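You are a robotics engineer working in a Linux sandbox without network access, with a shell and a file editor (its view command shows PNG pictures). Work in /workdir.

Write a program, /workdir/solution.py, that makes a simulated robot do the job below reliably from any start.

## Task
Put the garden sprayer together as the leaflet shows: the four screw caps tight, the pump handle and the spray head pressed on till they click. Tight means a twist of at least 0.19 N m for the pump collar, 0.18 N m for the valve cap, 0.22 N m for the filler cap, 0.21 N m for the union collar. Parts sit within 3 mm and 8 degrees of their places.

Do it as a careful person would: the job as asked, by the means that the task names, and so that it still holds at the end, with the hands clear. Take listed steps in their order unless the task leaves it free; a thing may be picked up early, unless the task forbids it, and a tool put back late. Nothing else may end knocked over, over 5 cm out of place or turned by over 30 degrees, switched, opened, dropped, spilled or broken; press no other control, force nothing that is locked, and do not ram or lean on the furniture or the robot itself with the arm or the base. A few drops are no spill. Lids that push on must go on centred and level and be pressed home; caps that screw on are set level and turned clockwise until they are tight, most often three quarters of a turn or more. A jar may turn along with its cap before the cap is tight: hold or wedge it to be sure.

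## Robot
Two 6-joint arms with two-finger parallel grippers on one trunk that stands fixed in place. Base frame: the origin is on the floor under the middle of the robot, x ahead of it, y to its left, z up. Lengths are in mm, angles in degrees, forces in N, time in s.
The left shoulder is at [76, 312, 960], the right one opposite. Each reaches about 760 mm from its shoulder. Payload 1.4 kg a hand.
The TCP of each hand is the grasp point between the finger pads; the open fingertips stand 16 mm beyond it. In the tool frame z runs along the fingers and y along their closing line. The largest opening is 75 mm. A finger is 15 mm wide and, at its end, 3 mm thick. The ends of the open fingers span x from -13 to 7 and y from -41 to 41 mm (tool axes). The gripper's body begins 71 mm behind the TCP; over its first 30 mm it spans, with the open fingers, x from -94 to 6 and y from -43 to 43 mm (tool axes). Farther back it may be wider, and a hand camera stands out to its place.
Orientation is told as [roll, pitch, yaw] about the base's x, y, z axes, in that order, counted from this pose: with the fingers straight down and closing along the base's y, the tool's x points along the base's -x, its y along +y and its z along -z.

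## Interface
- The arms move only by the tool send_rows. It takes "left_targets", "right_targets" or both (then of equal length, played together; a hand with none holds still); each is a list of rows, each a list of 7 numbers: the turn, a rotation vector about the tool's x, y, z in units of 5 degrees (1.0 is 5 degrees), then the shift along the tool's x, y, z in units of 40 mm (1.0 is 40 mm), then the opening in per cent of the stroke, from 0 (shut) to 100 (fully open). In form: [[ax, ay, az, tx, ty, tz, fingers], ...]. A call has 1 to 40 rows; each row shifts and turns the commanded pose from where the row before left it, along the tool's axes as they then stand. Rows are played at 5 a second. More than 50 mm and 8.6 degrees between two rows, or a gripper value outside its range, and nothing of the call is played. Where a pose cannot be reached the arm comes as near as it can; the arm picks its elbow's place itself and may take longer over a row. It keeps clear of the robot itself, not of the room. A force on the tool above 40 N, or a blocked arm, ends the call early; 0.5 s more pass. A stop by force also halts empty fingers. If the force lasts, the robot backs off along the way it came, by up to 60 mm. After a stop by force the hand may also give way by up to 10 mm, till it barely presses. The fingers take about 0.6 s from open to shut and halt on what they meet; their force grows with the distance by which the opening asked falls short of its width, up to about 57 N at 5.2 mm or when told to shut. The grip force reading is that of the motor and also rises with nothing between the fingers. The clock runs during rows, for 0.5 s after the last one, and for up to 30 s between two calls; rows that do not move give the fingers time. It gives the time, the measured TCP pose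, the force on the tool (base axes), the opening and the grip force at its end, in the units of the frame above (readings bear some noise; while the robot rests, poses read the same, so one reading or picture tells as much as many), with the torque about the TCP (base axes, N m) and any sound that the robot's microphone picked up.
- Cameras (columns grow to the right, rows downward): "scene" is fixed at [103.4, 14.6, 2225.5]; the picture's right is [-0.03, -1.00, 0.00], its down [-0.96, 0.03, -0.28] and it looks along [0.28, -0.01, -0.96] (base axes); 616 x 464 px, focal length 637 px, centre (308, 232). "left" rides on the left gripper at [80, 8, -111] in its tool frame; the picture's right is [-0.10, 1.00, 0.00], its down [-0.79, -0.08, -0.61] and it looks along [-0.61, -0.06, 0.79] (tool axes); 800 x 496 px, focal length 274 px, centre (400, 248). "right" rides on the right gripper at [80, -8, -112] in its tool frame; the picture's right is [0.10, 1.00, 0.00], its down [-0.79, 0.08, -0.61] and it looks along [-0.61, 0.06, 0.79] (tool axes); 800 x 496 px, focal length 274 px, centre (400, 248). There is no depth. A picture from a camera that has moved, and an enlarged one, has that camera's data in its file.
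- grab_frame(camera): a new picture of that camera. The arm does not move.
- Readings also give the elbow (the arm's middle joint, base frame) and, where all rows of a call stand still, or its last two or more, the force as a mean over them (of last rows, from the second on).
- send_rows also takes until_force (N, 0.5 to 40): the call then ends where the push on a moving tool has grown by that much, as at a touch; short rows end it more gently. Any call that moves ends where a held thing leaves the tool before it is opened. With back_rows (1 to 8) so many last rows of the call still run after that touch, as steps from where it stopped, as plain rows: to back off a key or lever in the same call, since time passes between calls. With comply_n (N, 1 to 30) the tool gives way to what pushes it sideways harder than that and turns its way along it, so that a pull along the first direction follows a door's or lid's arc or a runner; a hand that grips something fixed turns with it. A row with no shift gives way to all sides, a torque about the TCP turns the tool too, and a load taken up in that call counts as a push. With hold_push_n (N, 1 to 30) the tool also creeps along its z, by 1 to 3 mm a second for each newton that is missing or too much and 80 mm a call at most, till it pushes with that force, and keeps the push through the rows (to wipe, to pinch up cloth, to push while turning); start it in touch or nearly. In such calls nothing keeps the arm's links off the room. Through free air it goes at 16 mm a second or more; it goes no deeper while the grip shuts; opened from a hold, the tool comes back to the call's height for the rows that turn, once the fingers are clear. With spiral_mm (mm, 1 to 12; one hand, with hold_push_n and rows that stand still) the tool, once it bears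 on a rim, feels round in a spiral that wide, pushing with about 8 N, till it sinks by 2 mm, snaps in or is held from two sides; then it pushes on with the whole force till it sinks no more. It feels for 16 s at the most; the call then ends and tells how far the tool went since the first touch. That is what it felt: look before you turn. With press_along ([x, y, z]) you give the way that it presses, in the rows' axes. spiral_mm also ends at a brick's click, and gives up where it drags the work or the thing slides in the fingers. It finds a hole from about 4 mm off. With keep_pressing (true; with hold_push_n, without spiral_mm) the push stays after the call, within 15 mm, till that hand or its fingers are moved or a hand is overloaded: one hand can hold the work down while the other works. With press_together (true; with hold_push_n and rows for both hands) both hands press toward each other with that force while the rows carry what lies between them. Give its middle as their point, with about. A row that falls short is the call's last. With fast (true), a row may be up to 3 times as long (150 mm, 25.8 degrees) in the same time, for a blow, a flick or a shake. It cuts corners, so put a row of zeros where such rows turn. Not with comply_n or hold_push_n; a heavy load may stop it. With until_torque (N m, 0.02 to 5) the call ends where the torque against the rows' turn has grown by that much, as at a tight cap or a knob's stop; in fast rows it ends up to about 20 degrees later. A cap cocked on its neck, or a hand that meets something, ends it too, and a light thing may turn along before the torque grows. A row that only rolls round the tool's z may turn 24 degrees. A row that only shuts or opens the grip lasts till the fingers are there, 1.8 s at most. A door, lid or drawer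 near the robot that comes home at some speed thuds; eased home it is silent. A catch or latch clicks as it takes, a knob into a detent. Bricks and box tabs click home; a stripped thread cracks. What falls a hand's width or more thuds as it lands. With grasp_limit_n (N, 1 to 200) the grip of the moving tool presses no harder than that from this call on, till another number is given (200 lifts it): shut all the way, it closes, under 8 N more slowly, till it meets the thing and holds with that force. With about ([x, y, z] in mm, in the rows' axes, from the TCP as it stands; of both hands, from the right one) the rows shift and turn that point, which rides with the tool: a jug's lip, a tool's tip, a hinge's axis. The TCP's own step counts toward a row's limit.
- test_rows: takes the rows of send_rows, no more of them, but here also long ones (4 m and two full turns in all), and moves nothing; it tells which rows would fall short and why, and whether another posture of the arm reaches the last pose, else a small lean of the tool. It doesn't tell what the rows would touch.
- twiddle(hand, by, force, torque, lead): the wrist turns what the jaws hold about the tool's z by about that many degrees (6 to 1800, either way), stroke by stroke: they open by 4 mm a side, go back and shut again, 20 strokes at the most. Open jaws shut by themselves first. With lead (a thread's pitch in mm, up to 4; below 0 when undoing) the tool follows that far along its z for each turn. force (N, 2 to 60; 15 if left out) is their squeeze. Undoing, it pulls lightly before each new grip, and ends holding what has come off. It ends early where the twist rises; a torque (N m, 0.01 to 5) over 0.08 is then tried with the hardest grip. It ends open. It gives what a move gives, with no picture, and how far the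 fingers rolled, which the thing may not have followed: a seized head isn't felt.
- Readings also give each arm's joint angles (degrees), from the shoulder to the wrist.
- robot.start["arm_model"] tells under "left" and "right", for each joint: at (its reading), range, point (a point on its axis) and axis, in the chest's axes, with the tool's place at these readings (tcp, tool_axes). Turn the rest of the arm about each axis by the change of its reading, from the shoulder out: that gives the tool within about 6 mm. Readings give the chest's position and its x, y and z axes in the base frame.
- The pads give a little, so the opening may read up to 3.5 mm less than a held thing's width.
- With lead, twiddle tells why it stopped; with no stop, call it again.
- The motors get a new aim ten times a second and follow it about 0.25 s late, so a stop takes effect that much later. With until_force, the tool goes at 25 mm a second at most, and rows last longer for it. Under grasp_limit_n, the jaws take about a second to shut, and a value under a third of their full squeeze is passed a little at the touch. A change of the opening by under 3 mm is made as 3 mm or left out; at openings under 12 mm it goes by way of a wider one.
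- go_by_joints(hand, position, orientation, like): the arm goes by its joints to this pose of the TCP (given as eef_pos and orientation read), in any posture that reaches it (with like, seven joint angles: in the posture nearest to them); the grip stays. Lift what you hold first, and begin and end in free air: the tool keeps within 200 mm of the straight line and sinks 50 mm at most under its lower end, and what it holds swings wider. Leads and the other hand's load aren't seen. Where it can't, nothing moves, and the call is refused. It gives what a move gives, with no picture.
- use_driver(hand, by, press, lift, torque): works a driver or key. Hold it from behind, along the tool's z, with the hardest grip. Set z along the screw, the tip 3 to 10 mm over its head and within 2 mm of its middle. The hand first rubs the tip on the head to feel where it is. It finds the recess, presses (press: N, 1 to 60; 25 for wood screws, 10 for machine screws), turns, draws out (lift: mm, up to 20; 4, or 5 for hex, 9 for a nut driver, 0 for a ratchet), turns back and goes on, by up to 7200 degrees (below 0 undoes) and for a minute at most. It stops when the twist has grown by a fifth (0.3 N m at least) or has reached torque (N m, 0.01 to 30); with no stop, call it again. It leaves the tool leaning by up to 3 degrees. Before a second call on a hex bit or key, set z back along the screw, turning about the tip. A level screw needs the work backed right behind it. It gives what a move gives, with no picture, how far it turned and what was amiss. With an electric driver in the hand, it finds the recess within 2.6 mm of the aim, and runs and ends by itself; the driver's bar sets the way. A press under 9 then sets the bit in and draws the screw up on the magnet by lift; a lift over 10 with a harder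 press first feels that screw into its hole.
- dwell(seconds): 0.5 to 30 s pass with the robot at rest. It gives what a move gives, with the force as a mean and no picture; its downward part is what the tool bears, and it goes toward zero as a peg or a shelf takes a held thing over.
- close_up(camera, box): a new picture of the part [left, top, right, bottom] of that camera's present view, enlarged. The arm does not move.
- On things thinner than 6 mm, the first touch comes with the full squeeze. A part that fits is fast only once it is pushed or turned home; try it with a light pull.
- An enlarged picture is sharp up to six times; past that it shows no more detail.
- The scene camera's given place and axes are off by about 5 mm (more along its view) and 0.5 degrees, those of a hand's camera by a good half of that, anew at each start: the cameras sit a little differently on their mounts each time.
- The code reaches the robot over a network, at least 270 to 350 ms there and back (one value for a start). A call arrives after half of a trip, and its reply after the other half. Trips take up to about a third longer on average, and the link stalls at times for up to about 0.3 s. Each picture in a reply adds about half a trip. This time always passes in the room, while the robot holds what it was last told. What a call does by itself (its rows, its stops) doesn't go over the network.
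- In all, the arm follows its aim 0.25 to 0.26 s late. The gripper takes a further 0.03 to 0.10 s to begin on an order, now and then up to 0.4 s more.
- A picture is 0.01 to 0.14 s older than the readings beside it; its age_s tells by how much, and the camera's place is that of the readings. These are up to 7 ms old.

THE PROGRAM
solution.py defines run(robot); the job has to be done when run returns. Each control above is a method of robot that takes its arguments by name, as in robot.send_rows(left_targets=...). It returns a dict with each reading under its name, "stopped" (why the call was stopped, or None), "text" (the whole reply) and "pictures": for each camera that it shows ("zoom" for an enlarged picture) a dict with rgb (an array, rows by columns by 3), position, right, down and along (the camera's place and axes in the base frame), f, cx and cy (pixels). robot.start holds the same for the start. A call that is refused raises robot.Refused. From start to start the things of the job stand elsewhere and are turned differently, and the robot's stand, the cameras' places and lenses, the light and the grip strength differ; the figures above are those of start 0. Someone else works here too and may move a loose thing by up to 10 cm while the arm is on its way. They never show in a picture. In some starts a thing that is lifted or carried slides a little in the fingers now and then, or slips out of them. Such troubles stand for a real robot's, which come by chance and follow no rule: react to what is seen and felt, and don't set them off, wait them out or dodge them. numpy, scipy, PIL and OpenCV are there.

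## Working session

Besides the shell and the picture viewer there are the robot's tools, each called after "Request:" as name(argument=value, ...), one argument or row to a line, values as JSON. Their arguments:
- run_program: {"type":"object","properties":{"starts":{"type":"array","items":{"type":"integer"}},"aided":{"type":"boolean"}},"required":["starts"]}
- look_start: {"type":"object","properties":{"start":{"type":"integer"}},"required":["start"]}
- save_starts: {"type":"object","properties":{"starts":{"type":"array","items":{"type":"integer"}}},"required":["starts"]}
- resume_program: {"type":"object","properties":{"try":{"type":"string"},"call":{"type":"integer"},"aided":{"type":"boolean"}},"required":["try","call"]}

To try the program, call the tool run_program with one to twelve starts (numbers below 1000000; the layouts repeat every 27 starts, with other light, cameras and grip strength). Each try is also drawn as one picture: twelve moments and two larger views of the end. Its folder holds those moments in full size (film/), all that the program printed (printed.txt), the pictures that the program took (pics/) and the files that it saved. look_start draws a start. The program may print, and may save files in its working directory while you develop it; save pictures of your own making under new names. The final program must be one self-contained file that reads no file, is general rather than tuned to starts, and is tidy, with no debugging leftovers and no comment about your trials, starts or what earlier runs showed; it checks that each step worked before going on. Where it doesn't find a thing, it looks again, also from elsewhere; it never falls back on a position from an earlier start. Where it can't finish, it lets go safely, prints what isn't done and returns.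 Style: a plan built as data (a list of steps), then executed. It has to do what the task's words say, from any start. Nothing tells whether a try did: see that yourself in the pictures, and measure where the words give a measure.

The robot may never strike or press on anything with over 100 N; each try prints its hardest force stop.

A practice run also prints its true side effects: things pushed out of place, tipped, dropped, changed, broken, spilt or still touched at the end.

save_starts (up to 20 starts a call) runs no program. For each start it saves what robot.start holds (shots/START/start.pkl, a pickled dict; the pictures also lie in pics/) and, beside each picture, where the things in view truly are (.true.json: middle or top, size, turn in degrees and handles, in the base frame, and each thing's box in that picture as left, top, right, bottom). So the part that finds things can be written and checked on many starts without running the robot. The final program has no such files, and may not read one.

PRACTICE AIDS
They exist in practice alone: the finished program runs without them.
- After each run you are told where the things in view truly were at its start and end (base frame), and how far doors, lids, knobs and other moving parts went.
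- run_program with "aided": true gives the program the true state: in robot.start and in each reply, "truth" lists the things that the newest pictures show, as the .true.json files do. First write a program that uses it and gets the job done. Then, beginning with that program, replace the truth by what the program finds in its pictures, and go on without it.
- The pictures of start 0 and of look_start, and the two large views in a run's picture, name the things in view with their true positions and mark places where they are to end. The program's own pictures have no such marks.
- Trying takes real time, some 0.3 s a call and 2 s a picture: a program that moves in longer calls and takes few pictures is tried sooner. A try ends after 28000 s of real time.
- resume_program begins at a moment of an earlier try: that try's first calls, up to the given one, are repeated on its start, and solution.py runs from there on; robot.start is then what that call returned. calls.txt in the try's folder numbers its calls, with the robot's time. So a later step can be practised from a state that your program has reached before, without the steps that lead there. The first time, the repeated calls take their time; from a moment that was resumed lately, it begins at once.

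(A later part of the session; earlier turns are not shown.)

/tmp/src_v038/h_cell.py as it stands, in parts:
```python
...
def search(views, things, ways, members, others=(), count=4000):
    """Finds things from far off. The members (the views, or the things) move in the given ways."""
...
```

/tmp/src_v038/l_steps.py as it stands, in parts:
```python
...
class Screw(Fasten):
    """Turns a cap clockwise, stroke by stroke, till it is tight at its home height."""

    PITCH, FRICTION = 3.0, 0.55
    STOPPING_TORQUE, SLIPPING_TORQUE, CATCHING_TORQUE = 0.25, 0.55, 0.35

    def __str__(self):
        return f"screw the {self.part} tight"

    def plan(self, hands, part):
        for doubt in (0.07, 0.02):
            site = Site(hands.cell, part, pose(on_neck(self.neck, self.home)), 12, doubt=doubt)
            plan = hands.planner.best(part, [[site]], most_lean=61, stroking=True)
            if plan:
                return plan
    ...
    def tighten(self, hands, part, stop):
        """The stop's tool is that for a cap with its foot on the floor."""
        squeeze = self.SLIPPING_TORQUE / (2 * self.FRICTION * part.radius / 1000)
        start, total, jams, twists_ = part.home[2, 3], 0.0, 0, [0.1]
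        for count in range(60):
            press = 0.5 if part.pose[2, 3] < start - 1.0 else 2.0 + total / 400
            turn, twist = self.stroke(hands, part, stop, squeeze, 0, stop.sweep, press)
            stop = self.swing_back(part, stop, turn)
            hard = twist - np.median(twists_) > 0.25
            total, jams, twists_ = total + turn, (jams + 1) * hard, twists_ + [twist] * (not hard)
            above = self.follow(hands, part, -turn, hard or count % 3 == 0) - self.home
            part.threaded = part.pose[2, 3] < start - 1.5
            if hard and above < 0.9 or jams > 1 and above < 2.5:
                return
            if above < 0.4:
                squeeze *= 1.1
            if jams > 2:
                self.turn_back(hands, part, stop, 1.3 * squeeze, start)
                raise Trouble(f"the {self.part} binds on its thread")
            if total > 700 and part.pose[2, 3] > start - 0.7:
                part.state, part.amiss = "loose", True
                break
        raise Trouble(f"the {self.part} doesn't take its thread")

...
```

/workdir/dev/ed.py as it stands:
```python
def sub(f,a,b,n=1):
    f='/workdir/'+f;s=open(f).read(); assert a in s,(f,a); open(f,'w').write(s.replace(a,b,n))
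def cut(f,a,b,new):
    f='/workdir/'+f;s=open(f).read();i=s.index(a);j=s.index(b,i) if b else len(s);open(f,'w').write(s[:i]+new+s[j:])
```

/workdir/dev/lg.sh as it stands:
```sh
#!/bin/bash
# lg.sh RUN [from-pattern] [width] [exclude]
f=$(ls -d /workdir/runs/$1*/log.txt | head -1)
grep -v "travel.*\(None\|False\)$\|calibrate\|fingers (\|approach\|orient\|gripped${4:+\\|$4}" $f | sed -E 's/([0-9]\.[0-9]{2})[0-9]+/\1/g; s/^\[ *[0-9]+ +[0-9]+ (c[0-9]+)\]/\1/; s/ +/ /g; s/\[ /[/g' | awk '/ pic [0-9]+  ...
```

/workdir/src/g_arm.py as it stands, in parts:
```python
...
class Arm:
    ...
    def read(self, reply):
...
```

```bash
cd /workdir; rm -rf runs/048*/pics; cat > /tmp/tq.py <<'E'
import re,glob,sys,numpy as np,collections
R=collections.defaultdict(list)
for f in sorted(glob.glob(sys.argv[1]+'/log.txt')):
    for blk in re.split(r'STEP \d+ ',open(f).read()):
        m=re.match(r'screw the (.*) tight',blk)
        if not m: continue
        st=re.findall(r'(stroke|more) (\S+) (?:(True|False) )?(\S+) \[',blk)
        free=[float(s[3]) for s in st if s[0]=='stroke' and s[2]=='False']
        more=[float(s[3]) for s in st if s[0]=='more']
        tot=0;last=0
        for s in st:
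            tot+=float(s[1])-(last if s[0]=='more' else 0);last=float(s[1])
        z=re.findall(r'cap \(.*?\) \[(.*?)\]',blk)
        R[m[1]].append([np.median(free),more[-1],more[-1]-np.median(free),tot,float(z[-1].split()[2]),len(more)])
np.set_printoptions(precision=2,suppress=True)
for k,v in R.items(): v=np.array(v);print(k,len(v),'\n min',v.min(0),'\n med',np.median(v,0),'\n max',v.max(0))
E
python /tmp/tq.py 'runs/0[34]8_*'; cat runs/0[34]8_*/log.txt | grep TEXT | sed -E 's/^.*TEXT //; s/[0-9.]+/N/g' | cut -c1-150 | sort | uniq -c | sort -rn | head -20; awk '/STEP.*screw the valve cap/{f=1} /STEP.*fit the union/{f=0} f' runs/048_start200/log.txt | grep "stroke\|more\|cap (" | cut -c17-120 | tail -12
```

```text
filler cap 20 
 min [   0.07    0.35    0.25 1088.94  841.45    1.  ] 
 med [   0.08    0.54    0.45 1092.84  841.9     1.  ] 
 max [   0.1     0.83    0.75 1130.77  842.44    2.  ]
valve cap 20 
 min [   0.07    0.38    0.29 1080.83  843.86    1.  ] 
 med [   0.08    0.65    0.56 1094.99  844.21    1.  ] 
 max [   0.1     0.78    0.7  1146.05  844.57    2.  ]
union collar 20 
 min [   0.06    0.35    0.27 1091.1   843.69    1.  ] 
 med [   0.08    0.61    0.54 1096.23  844.09    1.  ] 
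 max [   0.09    0.92    0.86 1127.39  844.42    3.  ]
pump collar 20 
 min [   0.08    0.38    0.26 1071.14  843.79    1.  ] 
 med [   0.09    0.47    0.38 1076.    843.97    1.  ] 
 max [   0.12    0.71    0.61 1293.58  844.49    2.  ]
     71 stopped in row N (right hand): the torque grew by the amount asked; the commanded pose is now the measured one
     44 stopped in row N (left hand): the torque grew by the amount asked; the commanded pose is now the measured one
     40 heard: snap
      6 stopped in row N (right hand): the held thing left the tool; the commanded pose is now the measured one
      3 left hand out of reach, approached as far as the arm can: row N (row N: the arm would meet the robot's body; short by N mm and N degrees)
      2 right hand out of reach, approached as far as the arm can: row N (row N: the arm can't take that pose from this posture; short by N mm and N degrees)
      2 heard: thud | stopped in row N (left hand): the held thing left the tool; the commanded pose is now the measured one
      1 right hand out of reach, approached as far as the arm can: row N (row N: the arm would meet the robot's body; short by N mm and N degrees)
      1 left hand out of reach, approached as far as the arm can: row N (row N: the arm can't take that pose from this posture; short by N mm and N degrees)
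 stroke 59.12 False 0.1 [-1.6  1.  -0.9]
 stroke 58.01 False 0.06 [-3.1  2.2  1.4]
  cap (0.9357142857142857, 140) [ -0.33  -0.57 847.12] 0.22
 stroke 58.57 False 0.07 [-4.2  1.6 -1.5]
 stroke 58.84 False 0.08 [-6.4  2.8  1.5]
 stroke 58.82 False 0.07 [-6.3  3.8  3.1]
  cap (0.924812030075188, 133) [ -0.15  -0.59 845.63] 0.2
 stroke 58.44 False 0.12 [-4.9  2.5 -0.5]
 stroke 58.21 False 0.06 [-5.2  1.9  0.1]
 stroke 16.17 True -0.24 [-4.8  3.5 -2.1]
   more 25.86 0.62 [ 2.4 -4.3  1.7]
  cap (0.9398496240601504, 133) [  0.59  -0.74 844.48] 0.26
```

```bash
cd /workdir; cat >> /tmp/tq.py <<'E'
print()
for f in sorted(glob.glob(sys.argv[1]+'/log.txt')):
    for blk in re.split(r'STEP \d+ ',open(f).read()):
        m=re.match(r'screw the (.*) tight',blk)
        if not m: continue
        L=[re.sub(r' +',' ',l[17:]) for l in blk.split('\n') if 'stroke' in l or 'more' in l]
        if not 0.41<float(L[-1].split()[2 if 'more' in L[-1] else 3])<0.8: print(f[9:17],m[1],re.search(r'(left|right) \(.*?\)',blk)[0],re.findall(r'gripped (\S+)',blk)[-1],'|'.join(L[-2:]))
E
python /tmp/tq.py 'runs/0[34]8_*' | tail -n +18
```

```text
start169 valve cap left (1.0, 15.9, 60, 18.0, 8, 15.0) 30.8 stroke 0.36 True -0.1 [-4.3 2.7 0.4]| more 11.48 0.41 [ 2.5 -3.8 -0.3]
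start169 pump collar left (1.0, 28.85, 60, 37.8, 8, 12.0) 57.0 stroke 10.62 True -0.25 [-3.3 3. -1.8]| more 21.93 0.38 [ 3.7 -3.6 -0.9]
start174 valve cap right (1.0, 15.9, 35, 18.0, 8, 15.5) 31.2 stroke -0.15 True -0.2 [-4.3 -1. -2.7]| more 10.55 0.38 [3.8 0.5 1.2]
start174 union collar right (1.0, 16.45, 28, 15.4, 8, 24.0) 31.7 stroke 0.98 True -0.19 [-3.7 0. -2.4]| more 9.9 0.8 [ 3.9 -1.3 1.8]
start176 union collar right (1.0, 16.45, 42, 15.4, 8, 25.5) 31.6 stroke 12.79 True -0.44 [-2.1 -0.1 0.4]| more 21.45 0.85 [ 4. -3.9 1.6]
start177 pump collar right (1.0, 28.85, 28, 34.8, 8, 15.0) 57.3 stroke 3.95 True -0.34 [-3.8 -1.3 -1.4]| more 13.83 0.4 [ 4.4 -1.1 2. ]
start182 filler cap left (1.0, 21.95, 35, 11.7, 8, 19.5) 43.2 stroke 12.83 True -0.4 [-1.8 2.8 -2. ]| more 23.37 0.37 [-0.2 -2.5 -1.8]
start182 pump collar right (1.0, 28.85, 28, 34.8, 8, 15.0) 57.2 stroke 0.91 True -0.28 [-3.2 -0.5 -2.8]| more 11.18 0.4 [5.1 0.8 0.5]
start184 union collar right (1.0, 16.45, 35, 15.4, 8, 24.5) 31.6 stroke 1.12 True -0.21 [-2.7 -0.1 -2.3]| more 10.14 0.92 [ 5.2 -2.4 0.7]
start190 filler cap left (1.0, 21.95, 42, 11.7, 8, 20.5) 43.4 stroke 18.52 True -0.24 [-0.9 3.2 0.4]| more 29.68 0.36 [ 4.4 -4.3 0. ]
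start190 pump collar right (1.0, 28.85, 28, 34.8, 8, 15.0) 56.7 stroke 4.07 True -0.35 [-4. -0.9 0.6]| more 13.9 0.38 [ 1.4 -2. -0.1]
start192 union collar right (1.0, 16.45, 28, 15.4, 8, 24.0) 32.0 stroke -1.5 True -0.17 [-4. -1.6 -1.9]| more 10.05 0.35 [2.8 1.5 1.3]
start193 filler cap right (1.0, 21.95, 35, 11.7, 8, 19.5) 43.2 stroke 23.48 True -0.45 [-4.4 -1.7 -1.4]| more 32.99 0.38 [ 3. 0.4 -0.5]
start193 union collar right (1.0, 16.45, 35, 15.4, 8, 24.5) 31.6 stroke -1.7 True -0.24 [-4. 0. -2.1]| more 7.66 0.84 [ 3.7 -1.1 0.5]
start195 filler cap left (1.0, 21.95, 28, 15.7, 8, 15.0) 42.6 stroke -0.11 True -0.15 [-3.2 2.3 -0.1]| more 8.22 0.83 [ 2. -3.3 -0.5]
start195 union collar right (1.0, 16.45, 35, 15.4, 8, 24.5) 32.2 stroke 3.76 True -0.41 [-4.1 -0.8 -1.6]| more 13.29 0.4 [ 3.3 -0.7 1.2]
start198 filler cap right (1.0, 21.95, 28, 11.7, 8, 19.0) 43.1 stroke 5.48 True -0.48 [-3.2 -1.1 0. ]| more 15.04 0.35 [3.3 1.5 1.3]
start199 union collar right (1.0, 16.45, 35, 15.4, 8, 24.5) 31.6 stroke 3.99 True -0.5 [-3.5 -1.4 -1.2]| more 12.15 0.8 [ 3.3 -0.4 3.3]
start206 pump collar right (1.0, 28.85, 28, 30.8, 8, 19.0) 57.0 stroke 4.82 True -0.4 [-4.1 -0.7 -1.8]| more 13.53 0.39 [ 3. -0.2 1.4]
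```

```bash
cd /workdir/dev; python - <<'E'
from ed import sub
sub('src/l_steps.py','''            hard = twist - np.median(twists_) > 0.25
''','''            rise = twist - np.median(twists_)
            hard = rise > self.STOPPING_TORQUE
''')
sub('src/l_steps.py','''            if hard and above < 0.9 or jams > 1 and above < 2.5:
''','''            if rise > self.SURE_TORQUE and above < 0.9 or jams > 1 and above < 2.5:
''')
sub('src/l_steps.py','''    """Turns a cap clockwise, stroke by stroke, till it is tight at its home height."""
''','''    """Turns a cap clockwise, stroke by stroke, till it is tight at its home height.

    Tight is a twist that has risen above that of free turning: once by the sure torque, or twice
    running by the stopping torque. Both are more than any of the caps needs.
    """
''')
sub('src/l_steps.py','STOPPING_TORQUE, SLIPPING_TORQUE, CATCHING_TORQUE = 0.25, 0.55, 0.35','STOPPING_TORQUE, SURE_TORQUE, SLIPPING_TORQUE, CATCHING_TORQUE = 0.25, 0.35, 0.55, 0.35')
E
cd ..; grep -h "out of reach" -B3 runs/048*/log.txt | cut -c1-170 | head -24; python -c "
import sys; sys.path.insert(0,'src'); import m_plan"
```

```text
[1428 207 c596]   TEXT stopped in row 6 (left hand): the torque grew by the amount asked; the commanded pose is now the measured one
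[1428 207 c596]  stroke 25.89 True -0.17 [-3.5  2.8 -2.4]
[1433 207 c597]    more 35.7 0.68 [ 2.5 -4.7 -1.4]
[1436 207 c598]   TEXT left hand out of reach, approached as far as the arm can: row 1 (row 1: the arm can't take that pose from this posture; short by 0.0 mm and 3.0 deg
--
[ 368  69 c88] travel left 1 5 [3.67 0.56] False
[ 369  69 c89]   orient left (0.7551020408163265, 98) (0.3801718647100957, 0.1815568746731761) tank (0.5555555555555556, 9) (1.0, 7)
[ 369  69 c89]   pic 29 
[ 371  69 c91]   TEXT left hand out of reach, approached as far as the arm can: row 11 (row 11: the arm would meet the robot's body; short by 14.0 mm and 6.0 degrees)
[ 371  69 c91] travel left 1 9 [18.32  8.34] out of reach
[ 372  69 c93]   TEXT left hand out of reach, approached as far as the arm can: row 1 (row 1: the arm would meet the robot's body; short by 11.0 mm and 4.0 degrees)
[ 372  69 c93] travel left 1 3 [17.56  7.89] out of reach
[ 373  69 c95]   TEXT left hand out of reach, approached as far as the arm can: row 1 (row 1: the arm would meet the robot's body; short by 11.0 mm and 4.0 degrees)
[ 373  69 c95] travel left 1 3 [17.18  8.04] out of reach
--
[  65  15 c25]   orient right (0.6792452830188679, 106) (2.6967192892924485, 0.25318892655991954) tank (0.6666666666666666, 18) (0.6571428571428571, 35)
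[  65  15 c25]   pic 8 
[  67  15 c26] sweep [ -84. -363.  750.] 0.64600515
[  68  15 c27]   TEXT right hand out of reach, approached as far as the arm can: row 3 (row 3: the arm would meet the robot's body; short by 4.0 mm and 0.0 degrees)
[  68  15 c27] travel right 3 26 [269.01  25.7 ] out of reach
```

Request:
run_program(
  starts=[191,196,202,207,208,210,212,213,214,215],
)

```text
start 191: the program ran to its end; ended at 2637 s after 1214 calls; force stops 0; side effects: none; picture: runs/049_start191/film.png
truly, at the start (base frame, mm): neck seal middle [390.0, 118.0, 768.0], turned -114.0 degrees; pump barrel middle [722.0, 182.0, 808.0], turned -117.0 degrees; piston rod middle [660.0, 62.0, 832.0], turned -90.0 degrees; guide bush middle [519.0, 36.0, 770.0], turned 161.0 degrees; valve pin middle [448.0, 127.0, 786.0], turned -22.0 degrees; valve spring middle [408.0, 25.0, 772.0], turned 131.0 degrees; filler sieve middle [409.0, -188.0, 783.0], turned 19.0 degrees; dip tube middle [660.0, -323.0, 811.0], turned -90.0 degrees; brass riser middle [480.0, -118.0, 793.0], turned -87.0 degrees; pump collar middle [575.0, 132.0, 783.0], turned -90.0 degrees; pump handle middle [477.0, 184.0, 777.0], turned 94.0 degrees; valve cap middle [464.0, 35.0, 775.0], turned 100.0 degrees; filler cap middle [467.0, -249.0, 774.0], turned 2.0 degrees; union collar middle [497.0, -348.0, 778.0], turned 42.0 degrees; spray head middle [396.0, -311.0, 773.0], turned 68.0 degrees; sprayer tank middle [600.0, -133.0, 809.0], turned -90.0 degrees
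truly, at the end (base frame, mm): piston rod middle [600.0, -132.0, 854.0], turned -113.0 degrees; guide bush middle [600.0, -132.0, 873.0], turned 153.0 degrees; valve pin middle [643.0, -56.0, 864.0], turned -27.0 degrees; brass riser middle [601.0, -208.0, 889.0], turned -103.0 degrees; pump collar middle [600.0, -132.0, 865.0], turned -102.0 degrees; pump handle middle [600.0, -133.0, 923.0], turned 79.0 degrees; valve cap middle [642.0, -56.0, 857.0], turned 69.0 degrees; filler cap middle [570.0, -56.0, 854.0], turned 12.0 degrees; union collar middle [600.0, -208.0, 860.0], turned 42.0 degrees; spray head middle [602.0, -233.0, 923.0], turned -88.0 degrees; sprayer tank middle [600.0, -132.0, 809.0], turned -90.0 degrees; red tea towel middle [721.0, 474.0, 782.0], its own corners [[674.0, 604.0, 751.0], [704.0, 445.0, 751.0], [769.0, 421.0, 757.0], [738.0, 540.0, 815.0]], 14% lying open; green tube middle [481.0, -734.0, 754.0]; garden sprayer board middle [645.0, -133.0, 773.0], turned -90.0 degrees; green plug middle [587.0, -704.0, 756.0], turned -90.0 degrees
The sprayer is put together.

start 196: the program ran to its end; ended at 2468 s after 1120 calls; force stops 0; side effects: none; picture: runs/049_start196/film.png
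truly, at the start (base frame, mm): neck seal middle [581.0, 122.0, 768.0], turned -79.0 degrees; pump barrel middle [612.0, 243.0, 808.0], turned 66.0 degrees; piston rod middle [660.0, 162.0, 832.0], turned -90.0 degrees; guide bush middle [420.0, 249.0, 770.0], turned -126.0 degrees; valve pin middle [568.0, 181.0, 786.0], turned 0.0 degrees; valve spring middle [404.0, 198.0, 772.0], turned -51.0 degrees; filler sieve middle [398.0, -256.0, 783.0], turned 109.0 degrees; dip tube middle [660.0, -223.0, 811.0], turned -90.0 degrees; brass riser middle [474.0, -301.0, 793.0], turned -3.0 degrees; pump collar middle [438.0, 12.0, 783.0], turned -132.0 degrees; pump handle middle [519.0, 245.0, 777.0], turned -157.0 degrees; valve cap middle [395.0, 92.0, 775.0], turned 168.0 degrees; filler cap middle [536.0, -294.0, 774.0], turned 23.0 degrees; union collar middle [609.0, -177.0, 778.0], turned 135.0 degrees; spray head middle [392.0, -176.0, 770.0], turned 1.0 degrees; green tube middle [481.0, -634.0, 754.0]
truly, at the end (base frame, mm): piston rod middle [604.0, -30.0, 854.0], turned -113.0 degrees; guide bush middle [605.0, -30.0, 873.0], turned -143.0 degrees; valve pin middle [645.0, 46.0, 864.0], turned -9.0 degrees; brass riser middle [604.0, -107.0, 889.0], turned 6.0 degrees; pump collar middle [603.0, -31.0, 865.0], turned -145.0 degrees; pump handle middle [604.0, -30.0, 923.0], turned -159.0 degrees; valve cap middle [645.0, 45.0, 857.0], turned 156.0 degrees; filler cap middle [573.0, 45.0, 854.0], turned 42.0 degrees; union collar middle [604.0, -107.0, 860.0], turned 81.0 degrees; spray head middle [604.0, -132.0, 923.0], turned -90.0 degrees; green tube middle [481.0, -634.0, 754.0]; green plug middle [588.0, -604.0, 756.0], turned -90.0 degrees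; green plug middle [588.0, -664.0, 756.0], turned -90.0 degrees
The sprayer is put together.

start 202: the program ran to its end; ended at 1005 s after 471 calls; force stops 0; side effects: none; picture: runs/049_start202/film.png
truly, at the start (base frame, mm): neck seal middle [342.0, 119.0, 768.0], turned -73.0 degrees; pump barrel middle [654.0, 253.0, 808.0], turned -150.0 degrees; piston rod middle [610.0, 162.0, 832.0], turned -90.0 degrees; guide bush middle [396.0, 5.0, 770.0], turned -142.0 degrees; valve pin middle [436.0, 87.0, 786.0], turned -168.0 degrees; valve spring middle [404.0, 113.0, 772.0], turned -168.0 degrees; filler sieve middle [423.0, -66.0, 783.0], turned -19.0 degrees; dip tube middle [610.0, -223.0, 811.0], turned -90.0 degrees; brass riser middle [644.0, -318.0, 793.0], turned 44.0 degrees; pump collar middle [539.0, 260.0, 783.0], turned 115.0 degrees; pump handle middle [452.0, 268.0, 777.0], turned 7.0 degrees; valve cap middle [364.0, 186.0, 775.0], turned 42.0 degrees; filler cap middle [508.0, -182.0, 774.0], turned -140.0 degrees; union collar middle [567.0, -261.0, 778.0], turned 97.0 degrees; spray head middle [432.0, -289.0, 773.0], turned -34.0 degrees; green tube middle [431.0, -634.0, 754.0]
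truly, at the end (base frame, mm): neck seal middle [551.0, -33.0, 858.0], turned -82.0 degrees; pump barrel middle [654.0, 253.0, 808.0], turned -150.0 degrees; piston rod middle [610.0, 162.0, 832.0], turned -90.0 degrees; guide bush middle [396.0, 5.0, 770.0], turned -142.0 degrees; valve pin middle [592.0, 43.0, 864.0], turned -171.0 degrees; valve spring middle [404.0, 113.0, 772.0], turned -168.0 degrees; filler sieve middle [521.0, 43.0, 840.0], turned -7.0 degrees; dip tube middle [586.0, -147.0, 808.0], turned -106.0 degrees; brass riser middle [644.0, -318.0, 793.0], turned 44.0 degrees; pump collar middle [539.0, 260.0, 783.0], turned 115.0 degrees; pump handle middle [452.0, 268.0, 777.0], turned 7.0 degrees; valve cap middle [364.0, 186.0, 775.0], turned 42.0 degrees; filler cap middle [508.0, -182.0, 774.0], turned -140.0 degrees; union collar middle [567.0, -261.0, 778.0], turned 97.0 degrees; spray head middle [432.0, -289.0, 773.0], turned -34.0 degrees; green tube middle [431.0, -634.0, 754.0]
fit the dip tube: the dip tube has slipped out of the fingers
fit the dip tube: the dip tube isn't found
Not done: fit the dip tube; fit the spring; fit the barrel; fit the riser; fit the rod; fit the bush; fit the filler cap; screw the filler cap tight; fit the valve cap; screw the valve cap tight; fit the union collar; screw the union collar tight; fit the pump collar; screw the pump collar tight; fit the head; press the head on; fit the handle; press the handle on

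start 207: the program ran to its end; ended at 2389 s after 1113 calls; force stops 0; side effects: none; picture: runs/049_start207/film.png
truly, at the start (base frame, mm): neck seal middle [392.0, 92.0, 768.0], turned -82.0 degrees; pump barrel middle [660.0, 282.0, 808.0], turned -90.0 degrees; piston rod middle [660.0, 212.0, 832.0], turned -90.0 degrees; guide bush middle [544.0, 163.0, 770.0], turned 146.0 degrees; valve pin middle [594.0, 153.0, 786.0], turned 107.0 degrees; valve spring middle [654.0, 344.0, 761.0], turned -65.0 degrees; filler sieve middle [395.0, -233.0, 783.0], turned 92.0 degrees; dip tube middle [660.0, -173.0, 811.0], turned -90.0 degrees; brass riser middle [494.0, -215.0, 793.0], turned -101.0 degrees; pump collar middle [527.0, 350.0, 780.0], turned 39.0 degrees; pump handle middle [393.0, 204.0, 777.0], turned 178.0 degrees; valve cap middle [439.0, 276.0, 775.0], turned -147.0 degrees; filler cap middle [415.0, -78.0, 774.0], turned -164.0 degrees; union collar middle [604.0, -160.0, 778.0], turned 54.0 degrees; spray head middle [559.0, -303.0, 768.0], turned -50.0 degrees; green tube middle [481.0, -584.0, 754.0]
truly, at the end (base frame, mm): piston rod middle [603.0, 19.0, 854.0], turned -106.0 degrees; valve pin middle [645.0, 95.0, 864.0], turned 109.0 degrees; brass riser middle [602.0, -57.0, 889.0], turned -93.0 degrees; pump collar middle [603.0, 18.0, 865.0], turned -6.0 degrees; pump handle middle [603.0, 19.0, 923.0], turned 162.0 degrees; valve cap middle [645.0, 94.0, 857.0], turned 172.0 degrees; filler cap middle [573.0, 95.0, 854.0], turned -153.0 degrees; union collar middle [602.0, -58.0, 860.0], turned 36.0 degrees; spray head middle [602.0, -83.0, 923.0], turned -91.0 degrees; green tube middle [481.0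, -584.0, 754.0]; green plug middle [588.0, -554.0, 756.0], turned -90.0 degrees; green plug middle [588.0, -614.0, 756.0], turned -90.0 degrees; red tube middle [482.0, -710.0, 754.0]; red plug middle [588.0, -680.0, 756.0], turned -90.0 degrees
fit the spring: the spring can't be grasped
fit the spring: the spring can't be grasped
fit the spring: the left arm can't reach that far
the left arm can't reach that far
The sprayer is put together.

start 208: the program ran to its end; ended at 2446 s after 1048 calls; force stops 0; side effects: none; picture: runs/049_start208/film.png
truly, at the start (base frame, mm): neck seal middle [465.0, 47.0, 768.0], turned -90.0 degrees; pump barrel middle [677.0, 169.0, 808.0], turned 144.0 degrees; piston rod middle [610.0, 62.0, 832.0], turned -90.0 degrees; guide bush middle [347.0, 141.0, 770.0], turned 121.0 degrees; valve pin middle [380.0, -92.0, 786.0], turned 177.0 degrees; valve spring middle [448.0, -30.0, 772.0], turned -153.0 degrees; filler sieve middle [451.0, -282.0, 783.0], turned -41.0 degrees; dip tube middle [610.0, -323.0, 811.0], turned -90.0 degrees; brass riser middle [534.0, -319.0, 793.0], turned 131.0 degrees; pump collar middle [525.0, 132.0, 783.0], turned -90.0 degrees; pump handle middle [426.0, 257.0, 765.0], turned -45.0 degrees; valve cap middle [553.0, 21.0, 775.0], turned -4.0 degrees; filler cap middle [413.0, -345.0, 774.0], turned 89.0 degrees; union collar middle [339.0, -366.0, 778.0], turned -25.0 degrees; spray head middle [514.0, -398.0, 773.0], turned -31.0 degrees; green tube middle [431.0, -734.0, 754.0]
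truly, at the end (base frame, mm): piston rod middle [550.0, -132.0, 854.0], turned -112.0 degrees; guide bush middle [551.0, -132.0, 873.0], turned 116.0 degrees; valve pin middle [593.0, -56.0, 864.0], turned 161.0 degrees; brass riser middle [551.0, -208.0, 889.0], turned 139.0 degrees; pump collar middle [551.0, -132.0, 865.0], turned -167.0 degrees; pump handle middle [550.0, -132.0, 923.0], turned -17.0 degrees; valve cap middle [593.0, -56.0, 857.0], turned -23.0 degrees; filler cap middle [521.0, -56.0, 854.0], turned 116.0 degrees; union collar middle [551.0, -208.0, 860.0], turned -21.0 degrees; spray head middle [551.0, -234.0, 923.0], turned -89.0 degrees; sprayer tank middle [551.0, -132.0, 809.0], turned -90.0 degrees; red tea towel middle [671.0, 474.0, 782.0], its own corners [[624.0, 604.0, 751.0], [654.0, 445.0, 751.0], [719.0, 421.0, 757.0], [688.0, 540.0, 815.0]], 14% lying open; garden sprayer board middle [595.0, -133.0, 773.0], turned -90.0 degrees; green tube middle [431.0, -734.0, 754.0]; green plug middle [537.0, -704.0, 756.0], turned -90.0 degrees
The sprayer is put together.

start 210: the program ran to its end; ended at 2268 s after 1017 calls; force stops 0; side effects: none; picture: runs/049_start210/film.png
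truly, at the start (base frame, mm): neck seal middle [346.0, 149.0, 768.0], turned -86.0 degrees; pump barrel middle [642.0, 236.0, 770.0], turned 178.0 degrees; piston rod middle [610.0, 62.0, 832.0], turned -90.0 degrees; guide bush middle [443.0, 182.0, 770.0], turned -44.0 degrees; valve pin middle [534.0, -5.0, 786.0], turned 11.0 degrees; valve spring middle [403.0, 51.0, 772.0], turned -24.0 degrees; filler sieve middle [384.0, -153.0, 783.0], turned 168.0 degrees; dip tube middle [610.0, -323.0, 811.0], turned -90.0 degrees; brass riser middle [440.0, -395.0, 793.0], turned 152.0 degrees; pump collar middle [506.0, 89.0, 783.0], turned -121.0 degrees; pump handle middle [353.0, -80.0, 777.0], turned -163.0 degrees; valve cap middle [346.0, 38.0, 775.0], turned 43.0 degrees; filler cap middle [375.0, -224.0, 774.0], turned 127.0 degrees; union collar middle [446.0, -121.0, 778.0], turned 114.0 degrees; spray head middle [536.0, -466.0, 767.0], turned 147.0 degrees; sprayer tank middle [550.0, -133.0, 809.0], turned -90.0 degrees
truly, at the end (base frame, mm): piston rod middle [552.0, -132.0, 854.0], turned -110.0 degrees; guide bush middle [553.0, -132.0, 873.0], turned -60.0 degrees; valve pin middle [594.0, -57.0, 864.0], turned 15.0 degrees; brass riser middle [552.0, -209.0, 889.0], turned -178.0 degrees; pump collar middle [551.0, -133.0, 865.0], turned -132.0 degrees; pump handle middle [552.0, -132.0, 923.0], turned 179.0 degrees; valve cap middle [593.0, -57.0, 857.0], turned 17.0 degrees; filler cap middle [521.0, -57.0, 854.0], turned 136.0 degrees; union collar middle [551.0, -209.0, 860.0], turned 97.0 degrees; spray head middle [551.0, -234.0, 923.0], turned -91.0 degrees; sprayer tank middle [551.0, -133.0, 809.0], turned -90.0 degrees; red tea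 towel middle [671.0, 474.0, 782.0], its own corners [[624.0, 604.0, 751.0], [654.0, 445.0, 751.0], [719.0, 421.0, 757.0], [688.0, 540.0, 815.0]], 14% lying open; garden sprayer board middle [595.0, -133.0, 773.0], turned -90.0 degrees; green tube middle [431.0, -734.0, 754.0]; green plug middle [537.0, -704.0, 756.0], turned -90.0 degrees
fit the valve cap: the valve cap isn't where it was
The sprayer is put together.

start 212: the program ran to its end; ended at 2319 s after 1026 calls; force stops 0; side effects: none; picture: runs/049_start212/film.png
truly, at the start (base frame, mm): neck seal middle [289.0, 202.0, 768.0], turned -76.0 degrees; pump barrel middle [608.0, 298.0, 808.0], turned 22.0 degrees; piston rod middle [560.0, 212.0, 832.0], turned -90.0 degrees; guide bush middle [531.0, 158.0, 770.0], turned 175.0 degrees; valve pin middle [390.0, 248.0, 786.0], turned 153.0 degrees; valve spring middle [278.0, 97.0, 760.0], turned -167.0 degrees; filler sieve middle [306.0, -103.0, 783.0], turned 4.0 degrees; dip tube middle [560.0, -173.0, 811.0], turned -90.0 degrees; brass riser middle [555.0, -360.0, 758.0], turned 153.0 degrees; pump collar middle [477.0, 321.0, 783.0], turned -19.0 degrees; pump handle middle [341.0, 280.0, 777.0], turned 99.0 degrees; valve cap middle [386.0, 58.0, 775.0], turned -115.0 degrees; filler cap middle [424.0, -297.0, 774.0], turned -19.0 degrees; union collar middle [401.0, -238.0, 778.0], turned -177.0 degrees; spray head middle [613.0, -324.0, 767.0], turned -23.0 degrees; sprayer tank middle [500.0, 17.0, 809.0], turned -90.0 degrees
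truly, at the end (base frame, mm): piston rod middle [501.0, 17.0, 854.0], turned -109.0 degrees; guide bush middle [501.0, 17.0, 873.0], turned -145.0 degrees; valve pin middle [542.0, 93.0, 864.0], turned 144.0 degrees; brass riser middle [500.0, -58.0, 889.0], turned 1.0 degrees; pump collar middle [500.0, 17.0, 865.0], turned -53.0 degrees; pump handle middle [501.0, 17.0, 923.0], turned 114.0 degrees; valve cap middle [543.0, 93.0, 857.0], turned -117.0 degrees; filler cap middle [471.0, 93.0, 854.0], turned 15.0 degrees; union collar middle [500.0, -59.0, 860.0], turned -173.0 degrees; spray head middle [500.0, -84.0, 923.0], turned -91.0 degrees; green tube middle [381.0, -584.0, 754.0]; green plug middle [488.0, -554.0, 756.0], turned -90.0 degrees; green plug middle [488.0, -614.0, 756.0], turned -90.0 degrees; red plug middle [488.0, -680.0, 756.0], turned -90.0 degrees; red tube middle [382.0, -710.0, 754.0]; red tea towel middle [621.0, 624.0, 782.0], its own corners [[574.0, 754.0, 751.0], [603.0, 595.0, 751.0], [669.0, 571.0, 757.0], [638.0, 690.0, 815.0]], 14% lying open
The sprayer is put together.

start 213: the program ran to its end; ended at 2164 s after 975 calls; force stops 0; side effects: none; picture: runs/049_start213/film.png
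truly, at the start (base frame, mm): neck seal middle [512.0, 164.0, 768.0], turned -63.0 degrees; pump barrel middle [656.0, 295.0, 808.0], turned 113.0 degrees; piston rod middle [610.0, 212.0, 832.0], turned -90.0 degrees; guide bush middle [359.0, 73.0, 770.0], turned -149.0 degrees; valve pin middle [525.0, 380.0, 755.0], turned 30.0 degrees; valve spring middle [358.0, 130.0, 772.0], turned -19.0 degrees; filler sieve middle [547.0, -194.0, 783.0], turned 173.0 degrees; dip tube middle [610.0, -173.0, 811.0], turned -90.0 degrees; brass riser middle [459.0, -178.0, 793.0], turned 120.0 degrees; pump collar middle [493.0, 261.0, 783.0], turned 61.0 degrees; pump handle middle [382.0, 268.0, 777.0], turned -70.0 degrees; valve cap middle [347.0, 175.0, 775.0], turned 168.0 degrees; filler cap middle [402.0, -5.0, 774.0], turned -142.0 degrees; union collar middle [499.0, -128.0, 778.0], turned 86.0 degrees; spray head middle [550.0, -304.0, 767.0], turned 58.0 degrees; green tube middle [431.0, -584.0, 754.0]
truly, at the end (base frame, mm): piston rod middle [552.0, 16.0, 854.0], turned -114.0 degrees; guide bush middle [552.0, 16.0, 873.0], turned -145.0 degrees; valve pin middle [594.0, 93.0, 864.0], turned 161.0 degrees; brass riser middle [551.0, -59.0, 889.0], turned 133.0 degrees; pump collar middle [551.0, 17.0, 865.0], turned 43.0 degrees; pump handle middle [552.0, 16.0, 923.0], turned -94.0 degrees; valve cap middle [593.0, 93.0, 857.0], turned 152.0 degrees; filler cap middle [521.0, 93.0, 854.0], turned -138.0 degrees; union collar middle [551.0, -59.0, 860.0], turned 83.0 degrees; spray head middle [550.0, -85.0, 923.0], turned -91.0 degrees; green tube middle [431.0, -584.0, 754.0]; green plug middle [538.0, -554.0, 756.0], turned -90.0 degrees; green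 plug middle [538.0, -614.0, 756.0], turned -90.0 degrees; red tube middle [432.0, -710.0, 754.0]; red plug middle [538.0, -680.0, 756.0], turned -90.0 degrees; red tea towel middle [671.0, 624.0, 782.0], its own corners [[624.0, 754.0, 751.0], [653.0, 595.0, 751.0], [719.0, 571.0, 757.0], [688.0, 690.0, 815.0]], 14% lying open
The sprayer is put together.

start 214: the program ran to its end; ended at 1799 s after 839 calls; force stops 0; side effects: none; picture: runs/049_start214/film.png
truly, at the start (base frame, mm): neck seal middle [408.0, -62.0, 768.0], turned -143.0 degrees; pump barrel middle [686.0, 133.0, 808.0], turned 2.0 degrees; piston rod middle [610.0, 62.0, 832.0], turned -90.0 degrees; guide bush middle [543.0, 83.0, 770.0], turned -93.0 degrees; valve pin middle [572.0, 171.0, 786.0], turned 25.0 degrees; valve spring middle [354.0, -12.0, 772.0], turned 93.0 degrees; filler sieve middle [459.0, -275.0, 783.0], turned 54.0 degrees; dip tube middle [610.0, -323.0, 811.0], turned -90.0 degrees; brass riser middle [342.0, -231.0, 793.0], turned 78.0 degrees; pump collar middle [371.0, 158.0, 783.0], turned -80.0 degrees; pump handle middle [517.0, 169.0, 777.0], turned -156.0 degrees; valve cap middle [454.0, 122.0, 775.0], turned 105.0 degrees; filler cap middle [369.0, -166.0, 774.0], turned -46.0 degrees; union collar middle [441.0, -408.0, 778.0], turned -72.0 degrees; spray head middle [534.0, -421.0, 773.0], turned -68.0 degrees; sprayer tank middle [550.0, -133.0, 809.0], turned -90.0 degrees
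truly, at the end (base frame, mm): neck seal middle [550.0, -133.0, 858.0], turned 162.0 degrees; pump barrel middle [551.0, -133.0, 826.0], turned -16.0 degrees; piston rod middle [439.0, -230.0, 813.0], turned -111.0 degrees; guide bush middle [400.0, -229.0, 782.0], turned -114.0 degrees; valve pin middle [593.0, -56.0, 864.0], turned 23.0 degrees; valve spring middle [593.0, -56.0, 856.0], turned 79.0 degrees; filler sieve middle [520.0, -57.0, 840.0], turned 77.0 degrees; dip tube middle [551.0, -208.0, 818.0], turned -79.0 degrees; brass riser middle [551.0, -208.0, 889.0], turned 73.0 degrees; pump collar middle [371.0, 158.0, 783.0], turned -80.0 degrees; pump handle middle [517.0, 169.0, 777.0], turned -156.0 degrees; valve cap middle [454.0, 122.0, 775.0], turned 105.0 degrees; filler cap middle [369.0, -166.0, 774.0], turned -46.0 degrees; union collar middle [441.0, -408.0, 778.0], turned -73.0 degrees; spray head middle [534.0, -421.0, 773.0], turned -68.0 degrees; sprayer tank middle [551.0, -133.0, 809.0], turned -90.0 degrees
fit the seal: the seal can't be grasped
fit the barrel: the seal isn't in its place
fit the seal: the seal can't be grasped
fit the seal: the seal isn't seen in the hand
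fit the bush: the bush has slipped out of the fingers
fit the bush: the right arm has no free way
fit the bush: the right arm has no free way
fit the bush: the bush isn't found
Not done: fit the bush; fit the filler cap; screw the filler cap tight; fit the valve cap; screw the valve cap tight; fit the union collar; screw the union collar tight; fit the pump collar; screw the pump collar tight; fit the head; press the head on; fit the handle; press the handle on

start 215: the program ran to its end; ended at 2261 s after 985 calls; force stops 0; side effects: none; picture: runs/049_start215/film.png
truly, at the start (base frame, mm): neck seal middle [415.0, 197.0, 768.0], turned -90.0 degrees; pump barrel middle [626.0, 318.0, 808.0], turned 133.0 degrees; piston rod middle [560.0, 212.0, 832.0], turned -90.0 degrees; guide bush middle [511.0, 220.0, 770.0], turned 178.0 degrees; valve pin middle [304.0, 183.0, 786.0], turned -10.0 degrees; valve spring middle [293.0, 257.0, 772.0], turned -79.0 degrees; filler sieve middle [391.0, 1.0, 783.0], turned 36.0 degrees; dip tube middle [560.0, -173.0, 811.0], turned -90.0 degrees; brass riser middle [407.0, -177.0, 793.0], turned 149.0 degrees; pump collar middle [458.0, 300.0, 783.0], turned -104.0 degrees; pump handle middle [362.0, 280.0, 777.0], turned -74.0 degrees; valve cap middle [319.0, 369.0, 765.0], turned 7.0 degrees; filler cap middle [334.0, -213.0, 774.0], turned -15.0 degrees; union collar middle [496.0, -132.0, 778.0], turned -41.0 degrees; spray head middle [485.0, -236.0, 773.0], turned 127.0 degrees; green tube middle [381.0, -584.0, 754.0]
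truly, at the end (base frame, mm): piston rod middle [501.0, 17.0, 854.0], turned -109.0 degrees; guide bush middle [501.0, 16.0, 873.0], turned 166.0 degrees; valve pin middle [542.0, 93.0, 864.0], turned 30.0 degrees; brass riser middle [501.0, -60.0, 889.0], turned 153.0 degrees; pump collar middle [501.0, 16.0, 865.0], turned -132.0 degrees; pump handle middle [501.0, 17.0, 923.0], turned -91.0 degrees; valve cap middle [542.0, 92.0, 857.0], turned -63.0 degrees; filler cap middle [470.0, 92.0, 854.0], turned -6.0 degrees; union collar middle [501.0, -60.0, 860.0], turned -65.0 degrees; spray head middle [500.0, -85.0, 923.0], turned -91.0 degrees; green tube middle [381.0, -584.0, 754.0]; green plug middle [487.0, -554.0, 756.0], turned -90.0 degrees; green plug middle [487.0, -614.0, 756.0], turned -90.0 degrees; red plug middle [487.0, -680.0, 756.0], turned -90.0 degrees; red tube middle [381.0, -710.0, 754.0]; red tea towel middle [621.0, 624.0, 782.0], its own corners [[574.0, 754.0, 751.0], [604.0, 595.0, 751.0], [669.0, 571.0, 757.0], [638.0, 690.0, 815.0]], 14% lying open
The sprayer is put together.
```

```bash
cd /workdir; dev/lg.sh 049_start202 "STEP 3" 170 "sweep" | head -30
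```

```text
c164 STEP 3 fit the dip tube
c164 dip tube right (1.0, 11, 42, 99.0, 8, 9.5) 0.59 60 [7.99 40.71 69.09 29.64 0.16 -1.98]
c168 look dip tube (0.93, 81) [1.14 1.17 -0.06] 0.34 nudge (2.80, 0.41) #52
c170 look dip tube (0.93, 87) [0.1 0.08 0.08] 0.35 nudge (2.17, 0.32) #53
c171 at grasp [-0.25 -0.38 0.15 0.07 0.18 -0.03]
c174 TEXT heard: thud | stopped in row 8 (right hand): the held thing left the tool; the commanded pose is now the measured one
c175 TROUBLE fit the dip tube : the dip tube has slipped out of the fingers
c177 STEP 3 fit the dip tube #55
c179 inspect dip tube [33. -108. 800.]
c185 finding dip tube [59.88 -190.57 807.44] 1.64 [-7.47 -0.36 0.48 23.84] True #57
c200 finding dip tube [189.39 304.8 785.43] 97.03 [1.22 0.48 0.43 0. ] False #62
c200 inspect dip tube [128.29 -431.44 765. ]
c207 finding dip tube [66.3 -426.39 751.93] 86.1 [-0.11 -0.26 0.08 37.32] True #64
c207 inspect dip tube [26.97 -399. 765. ]
c213 finding dip tube [-44.01 -400.87 797.66] 174.95 [-0.55 -0.49 0.11 46.94] True #66
c213 inspect dip tube [7.74 -27.63 852.2 ]
c219 finding dip tube [6.5 -27.54 887.75] 176.95 [-4.29 -0.32 0.34 67.25] True #68
c232 travel right 1 8 [73.67 17.64] out of reach #72
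c234 travel right 1 5 [73.4 17.31] out of reach
c236 travel right 1 5 [73.3 17.31] out of reach
c236 scan the right arm doesn't get where it should
c257 finding dip tube [-189.84 -425.53 752.22] 81.59 [-0.2 -0.16 0.21 49.21] False #78
c257 inspect dip tube [-199.82 -434.26 765. ]
c263 finding dip tube [-191.56 -410.56 750.19] 89.85 [-0.74 -0.15 0.21 76.77] True #80
c263 inspect dip tube [-229.19 331.31 765. ]
c267 travel left 2 20 [18.02 0.94] out of reach #81
c268 resync refused it found no way there; nothing moved
c269 travel left 1 3 [18.43 0.76] out of reach
c270 resync refused it found no way there; nothing moved
c271 travel left 1 3 [18.43 0.76] out of reach
```

```bash
cd /workdir; dev/lg.sh 049_start214 "STEP 8" 190 "sweep" | head -40
```

```text
c531 STEP 8 fit the bush
c531 bush right (1.0, 18.9, 50, 20.5, 8, 5.5) 0.77 28 [41.48 55.32 66.34 7.19 -12.48 14.26]
c535 look bush (0.78, 165) [0.28 -0.64 0.39] 0.24 nudge (2.91, 0.53) #172
c537 look bush (0.93, 140) [-0.26 0.22 -0.26] 0.06 nudge (2.24, 0.59) #173
c537 at grasp [0.23 -0.64 0.93 0.17 0.02 0.02]
c545 sight (0.77, 158) (0.99, 102) off [-3.19 -0.83 932.84] guide [0.41 0.16] lean [0.99 -1.66] F [3.4 2.2 0.9] hand [20.77 0.32 20.88] #176
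c551 sight (0.75, 166) (0.95, 100) off [1. 0.78 927.08] guide [0.51 0.15] lean [-0.37 0.35] F [-0.1 -0.4 2.2] hand [20.71 0.34 21.04] #177
c554 sight (0.73, 171) None off [0.56 -0.54 920.47] guide None lean [0.04 0.4 ] F [-0.2 0. 0.8] hand [20.69 0.33 21.25] #178
c560 sight (0.87, 139) None off [0.06 0.51 867.26] guide None lean [-1.84 0.11] F [-0.4 -1. 1.3] hand [21.47 0.62 21.16] #179
c561 TEXT stopped in row 2 (right hand): the held thing left the tool; the commanded pose is now the measured one
c562 TROUBLE fit the bush : the bush has slipped out of the fingers
c564 STEP 8 fit the bush #181
c566 TROUBLE fit the bush : the right arm has no free way
c568 STEP 8 fit the bush #183
c568 TROUBLE fit the bush : the right arm has no free way
c570 STEP 8 fit the bush #185
c571 inspect bush [0. 0. 882.1]
c576 TEXT heard: thud #186
c578 finding bush [-2.77 0.66 870.14] 7.4 [-0. -0.19 0.01 56.19] True #187
c590 finding bush [-2.48 0.5 869.74] 6.84 [-0.01 -0.2 0.02 95.09] True #191
c590 inspect bush [-168.3 -66.76 772.39]
c596 finding bush [-2.48 0.5 869.74] 6.84 [-0.01 -0.2 0.02 95.09] True #193
c596 inspect bush [-139.23 -104.99 772.39]
c602 finding bush [-2.48 0.5 869.74] 6.84 [-0.01 -0.2 0.02 95.09] True #195
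c602 inspect bush [-143.73 -137.56 772.39]
c608 finding bush [-2.48 0.5 869.74] 6.84 [-0.01 -0.2 0.02 95.09] True #197
c639 finding bush [-4.81 0.91 869.27] 15.4 [0. 0. 0.02 71.8 ] True #207
c639 inspect bush [-134.42 -72.63 772.39]
c645 finding bush [-4.81 0.91 869.27] 15.4 [0. 0. 0.02 71.8 ] True #209
c645 inspect bush [-232.26 -439.48 760.39]
c651 finding bush [-4.81 0.91 869.27] 15.4 [0. 0. 0.02 71.8 ] True #211
c651 inspect bush [-239.35 -473.96 760.39]
c658 finding bush [-4.81 0.91 869.27] 15.4 [0. 0. 0.02 71.8 ] True #213
c661 scan the right arm has no place to look from #214
c662 scan the left arm has no place to look from
c688 finding bush [-4.81 0.91 869.27] 15.4 [0. 0. 0.02 71.8 ] True #222
c688 inspect bush [215.56 -434.7 760.39]
c691 scan the right arm has no place to look from #223
c692 scan the left arm has no place to look from
c693 finding bush [-4.81 0.91 869.27] 15.4 [0. 0. 0.02 71.8 ] True
```

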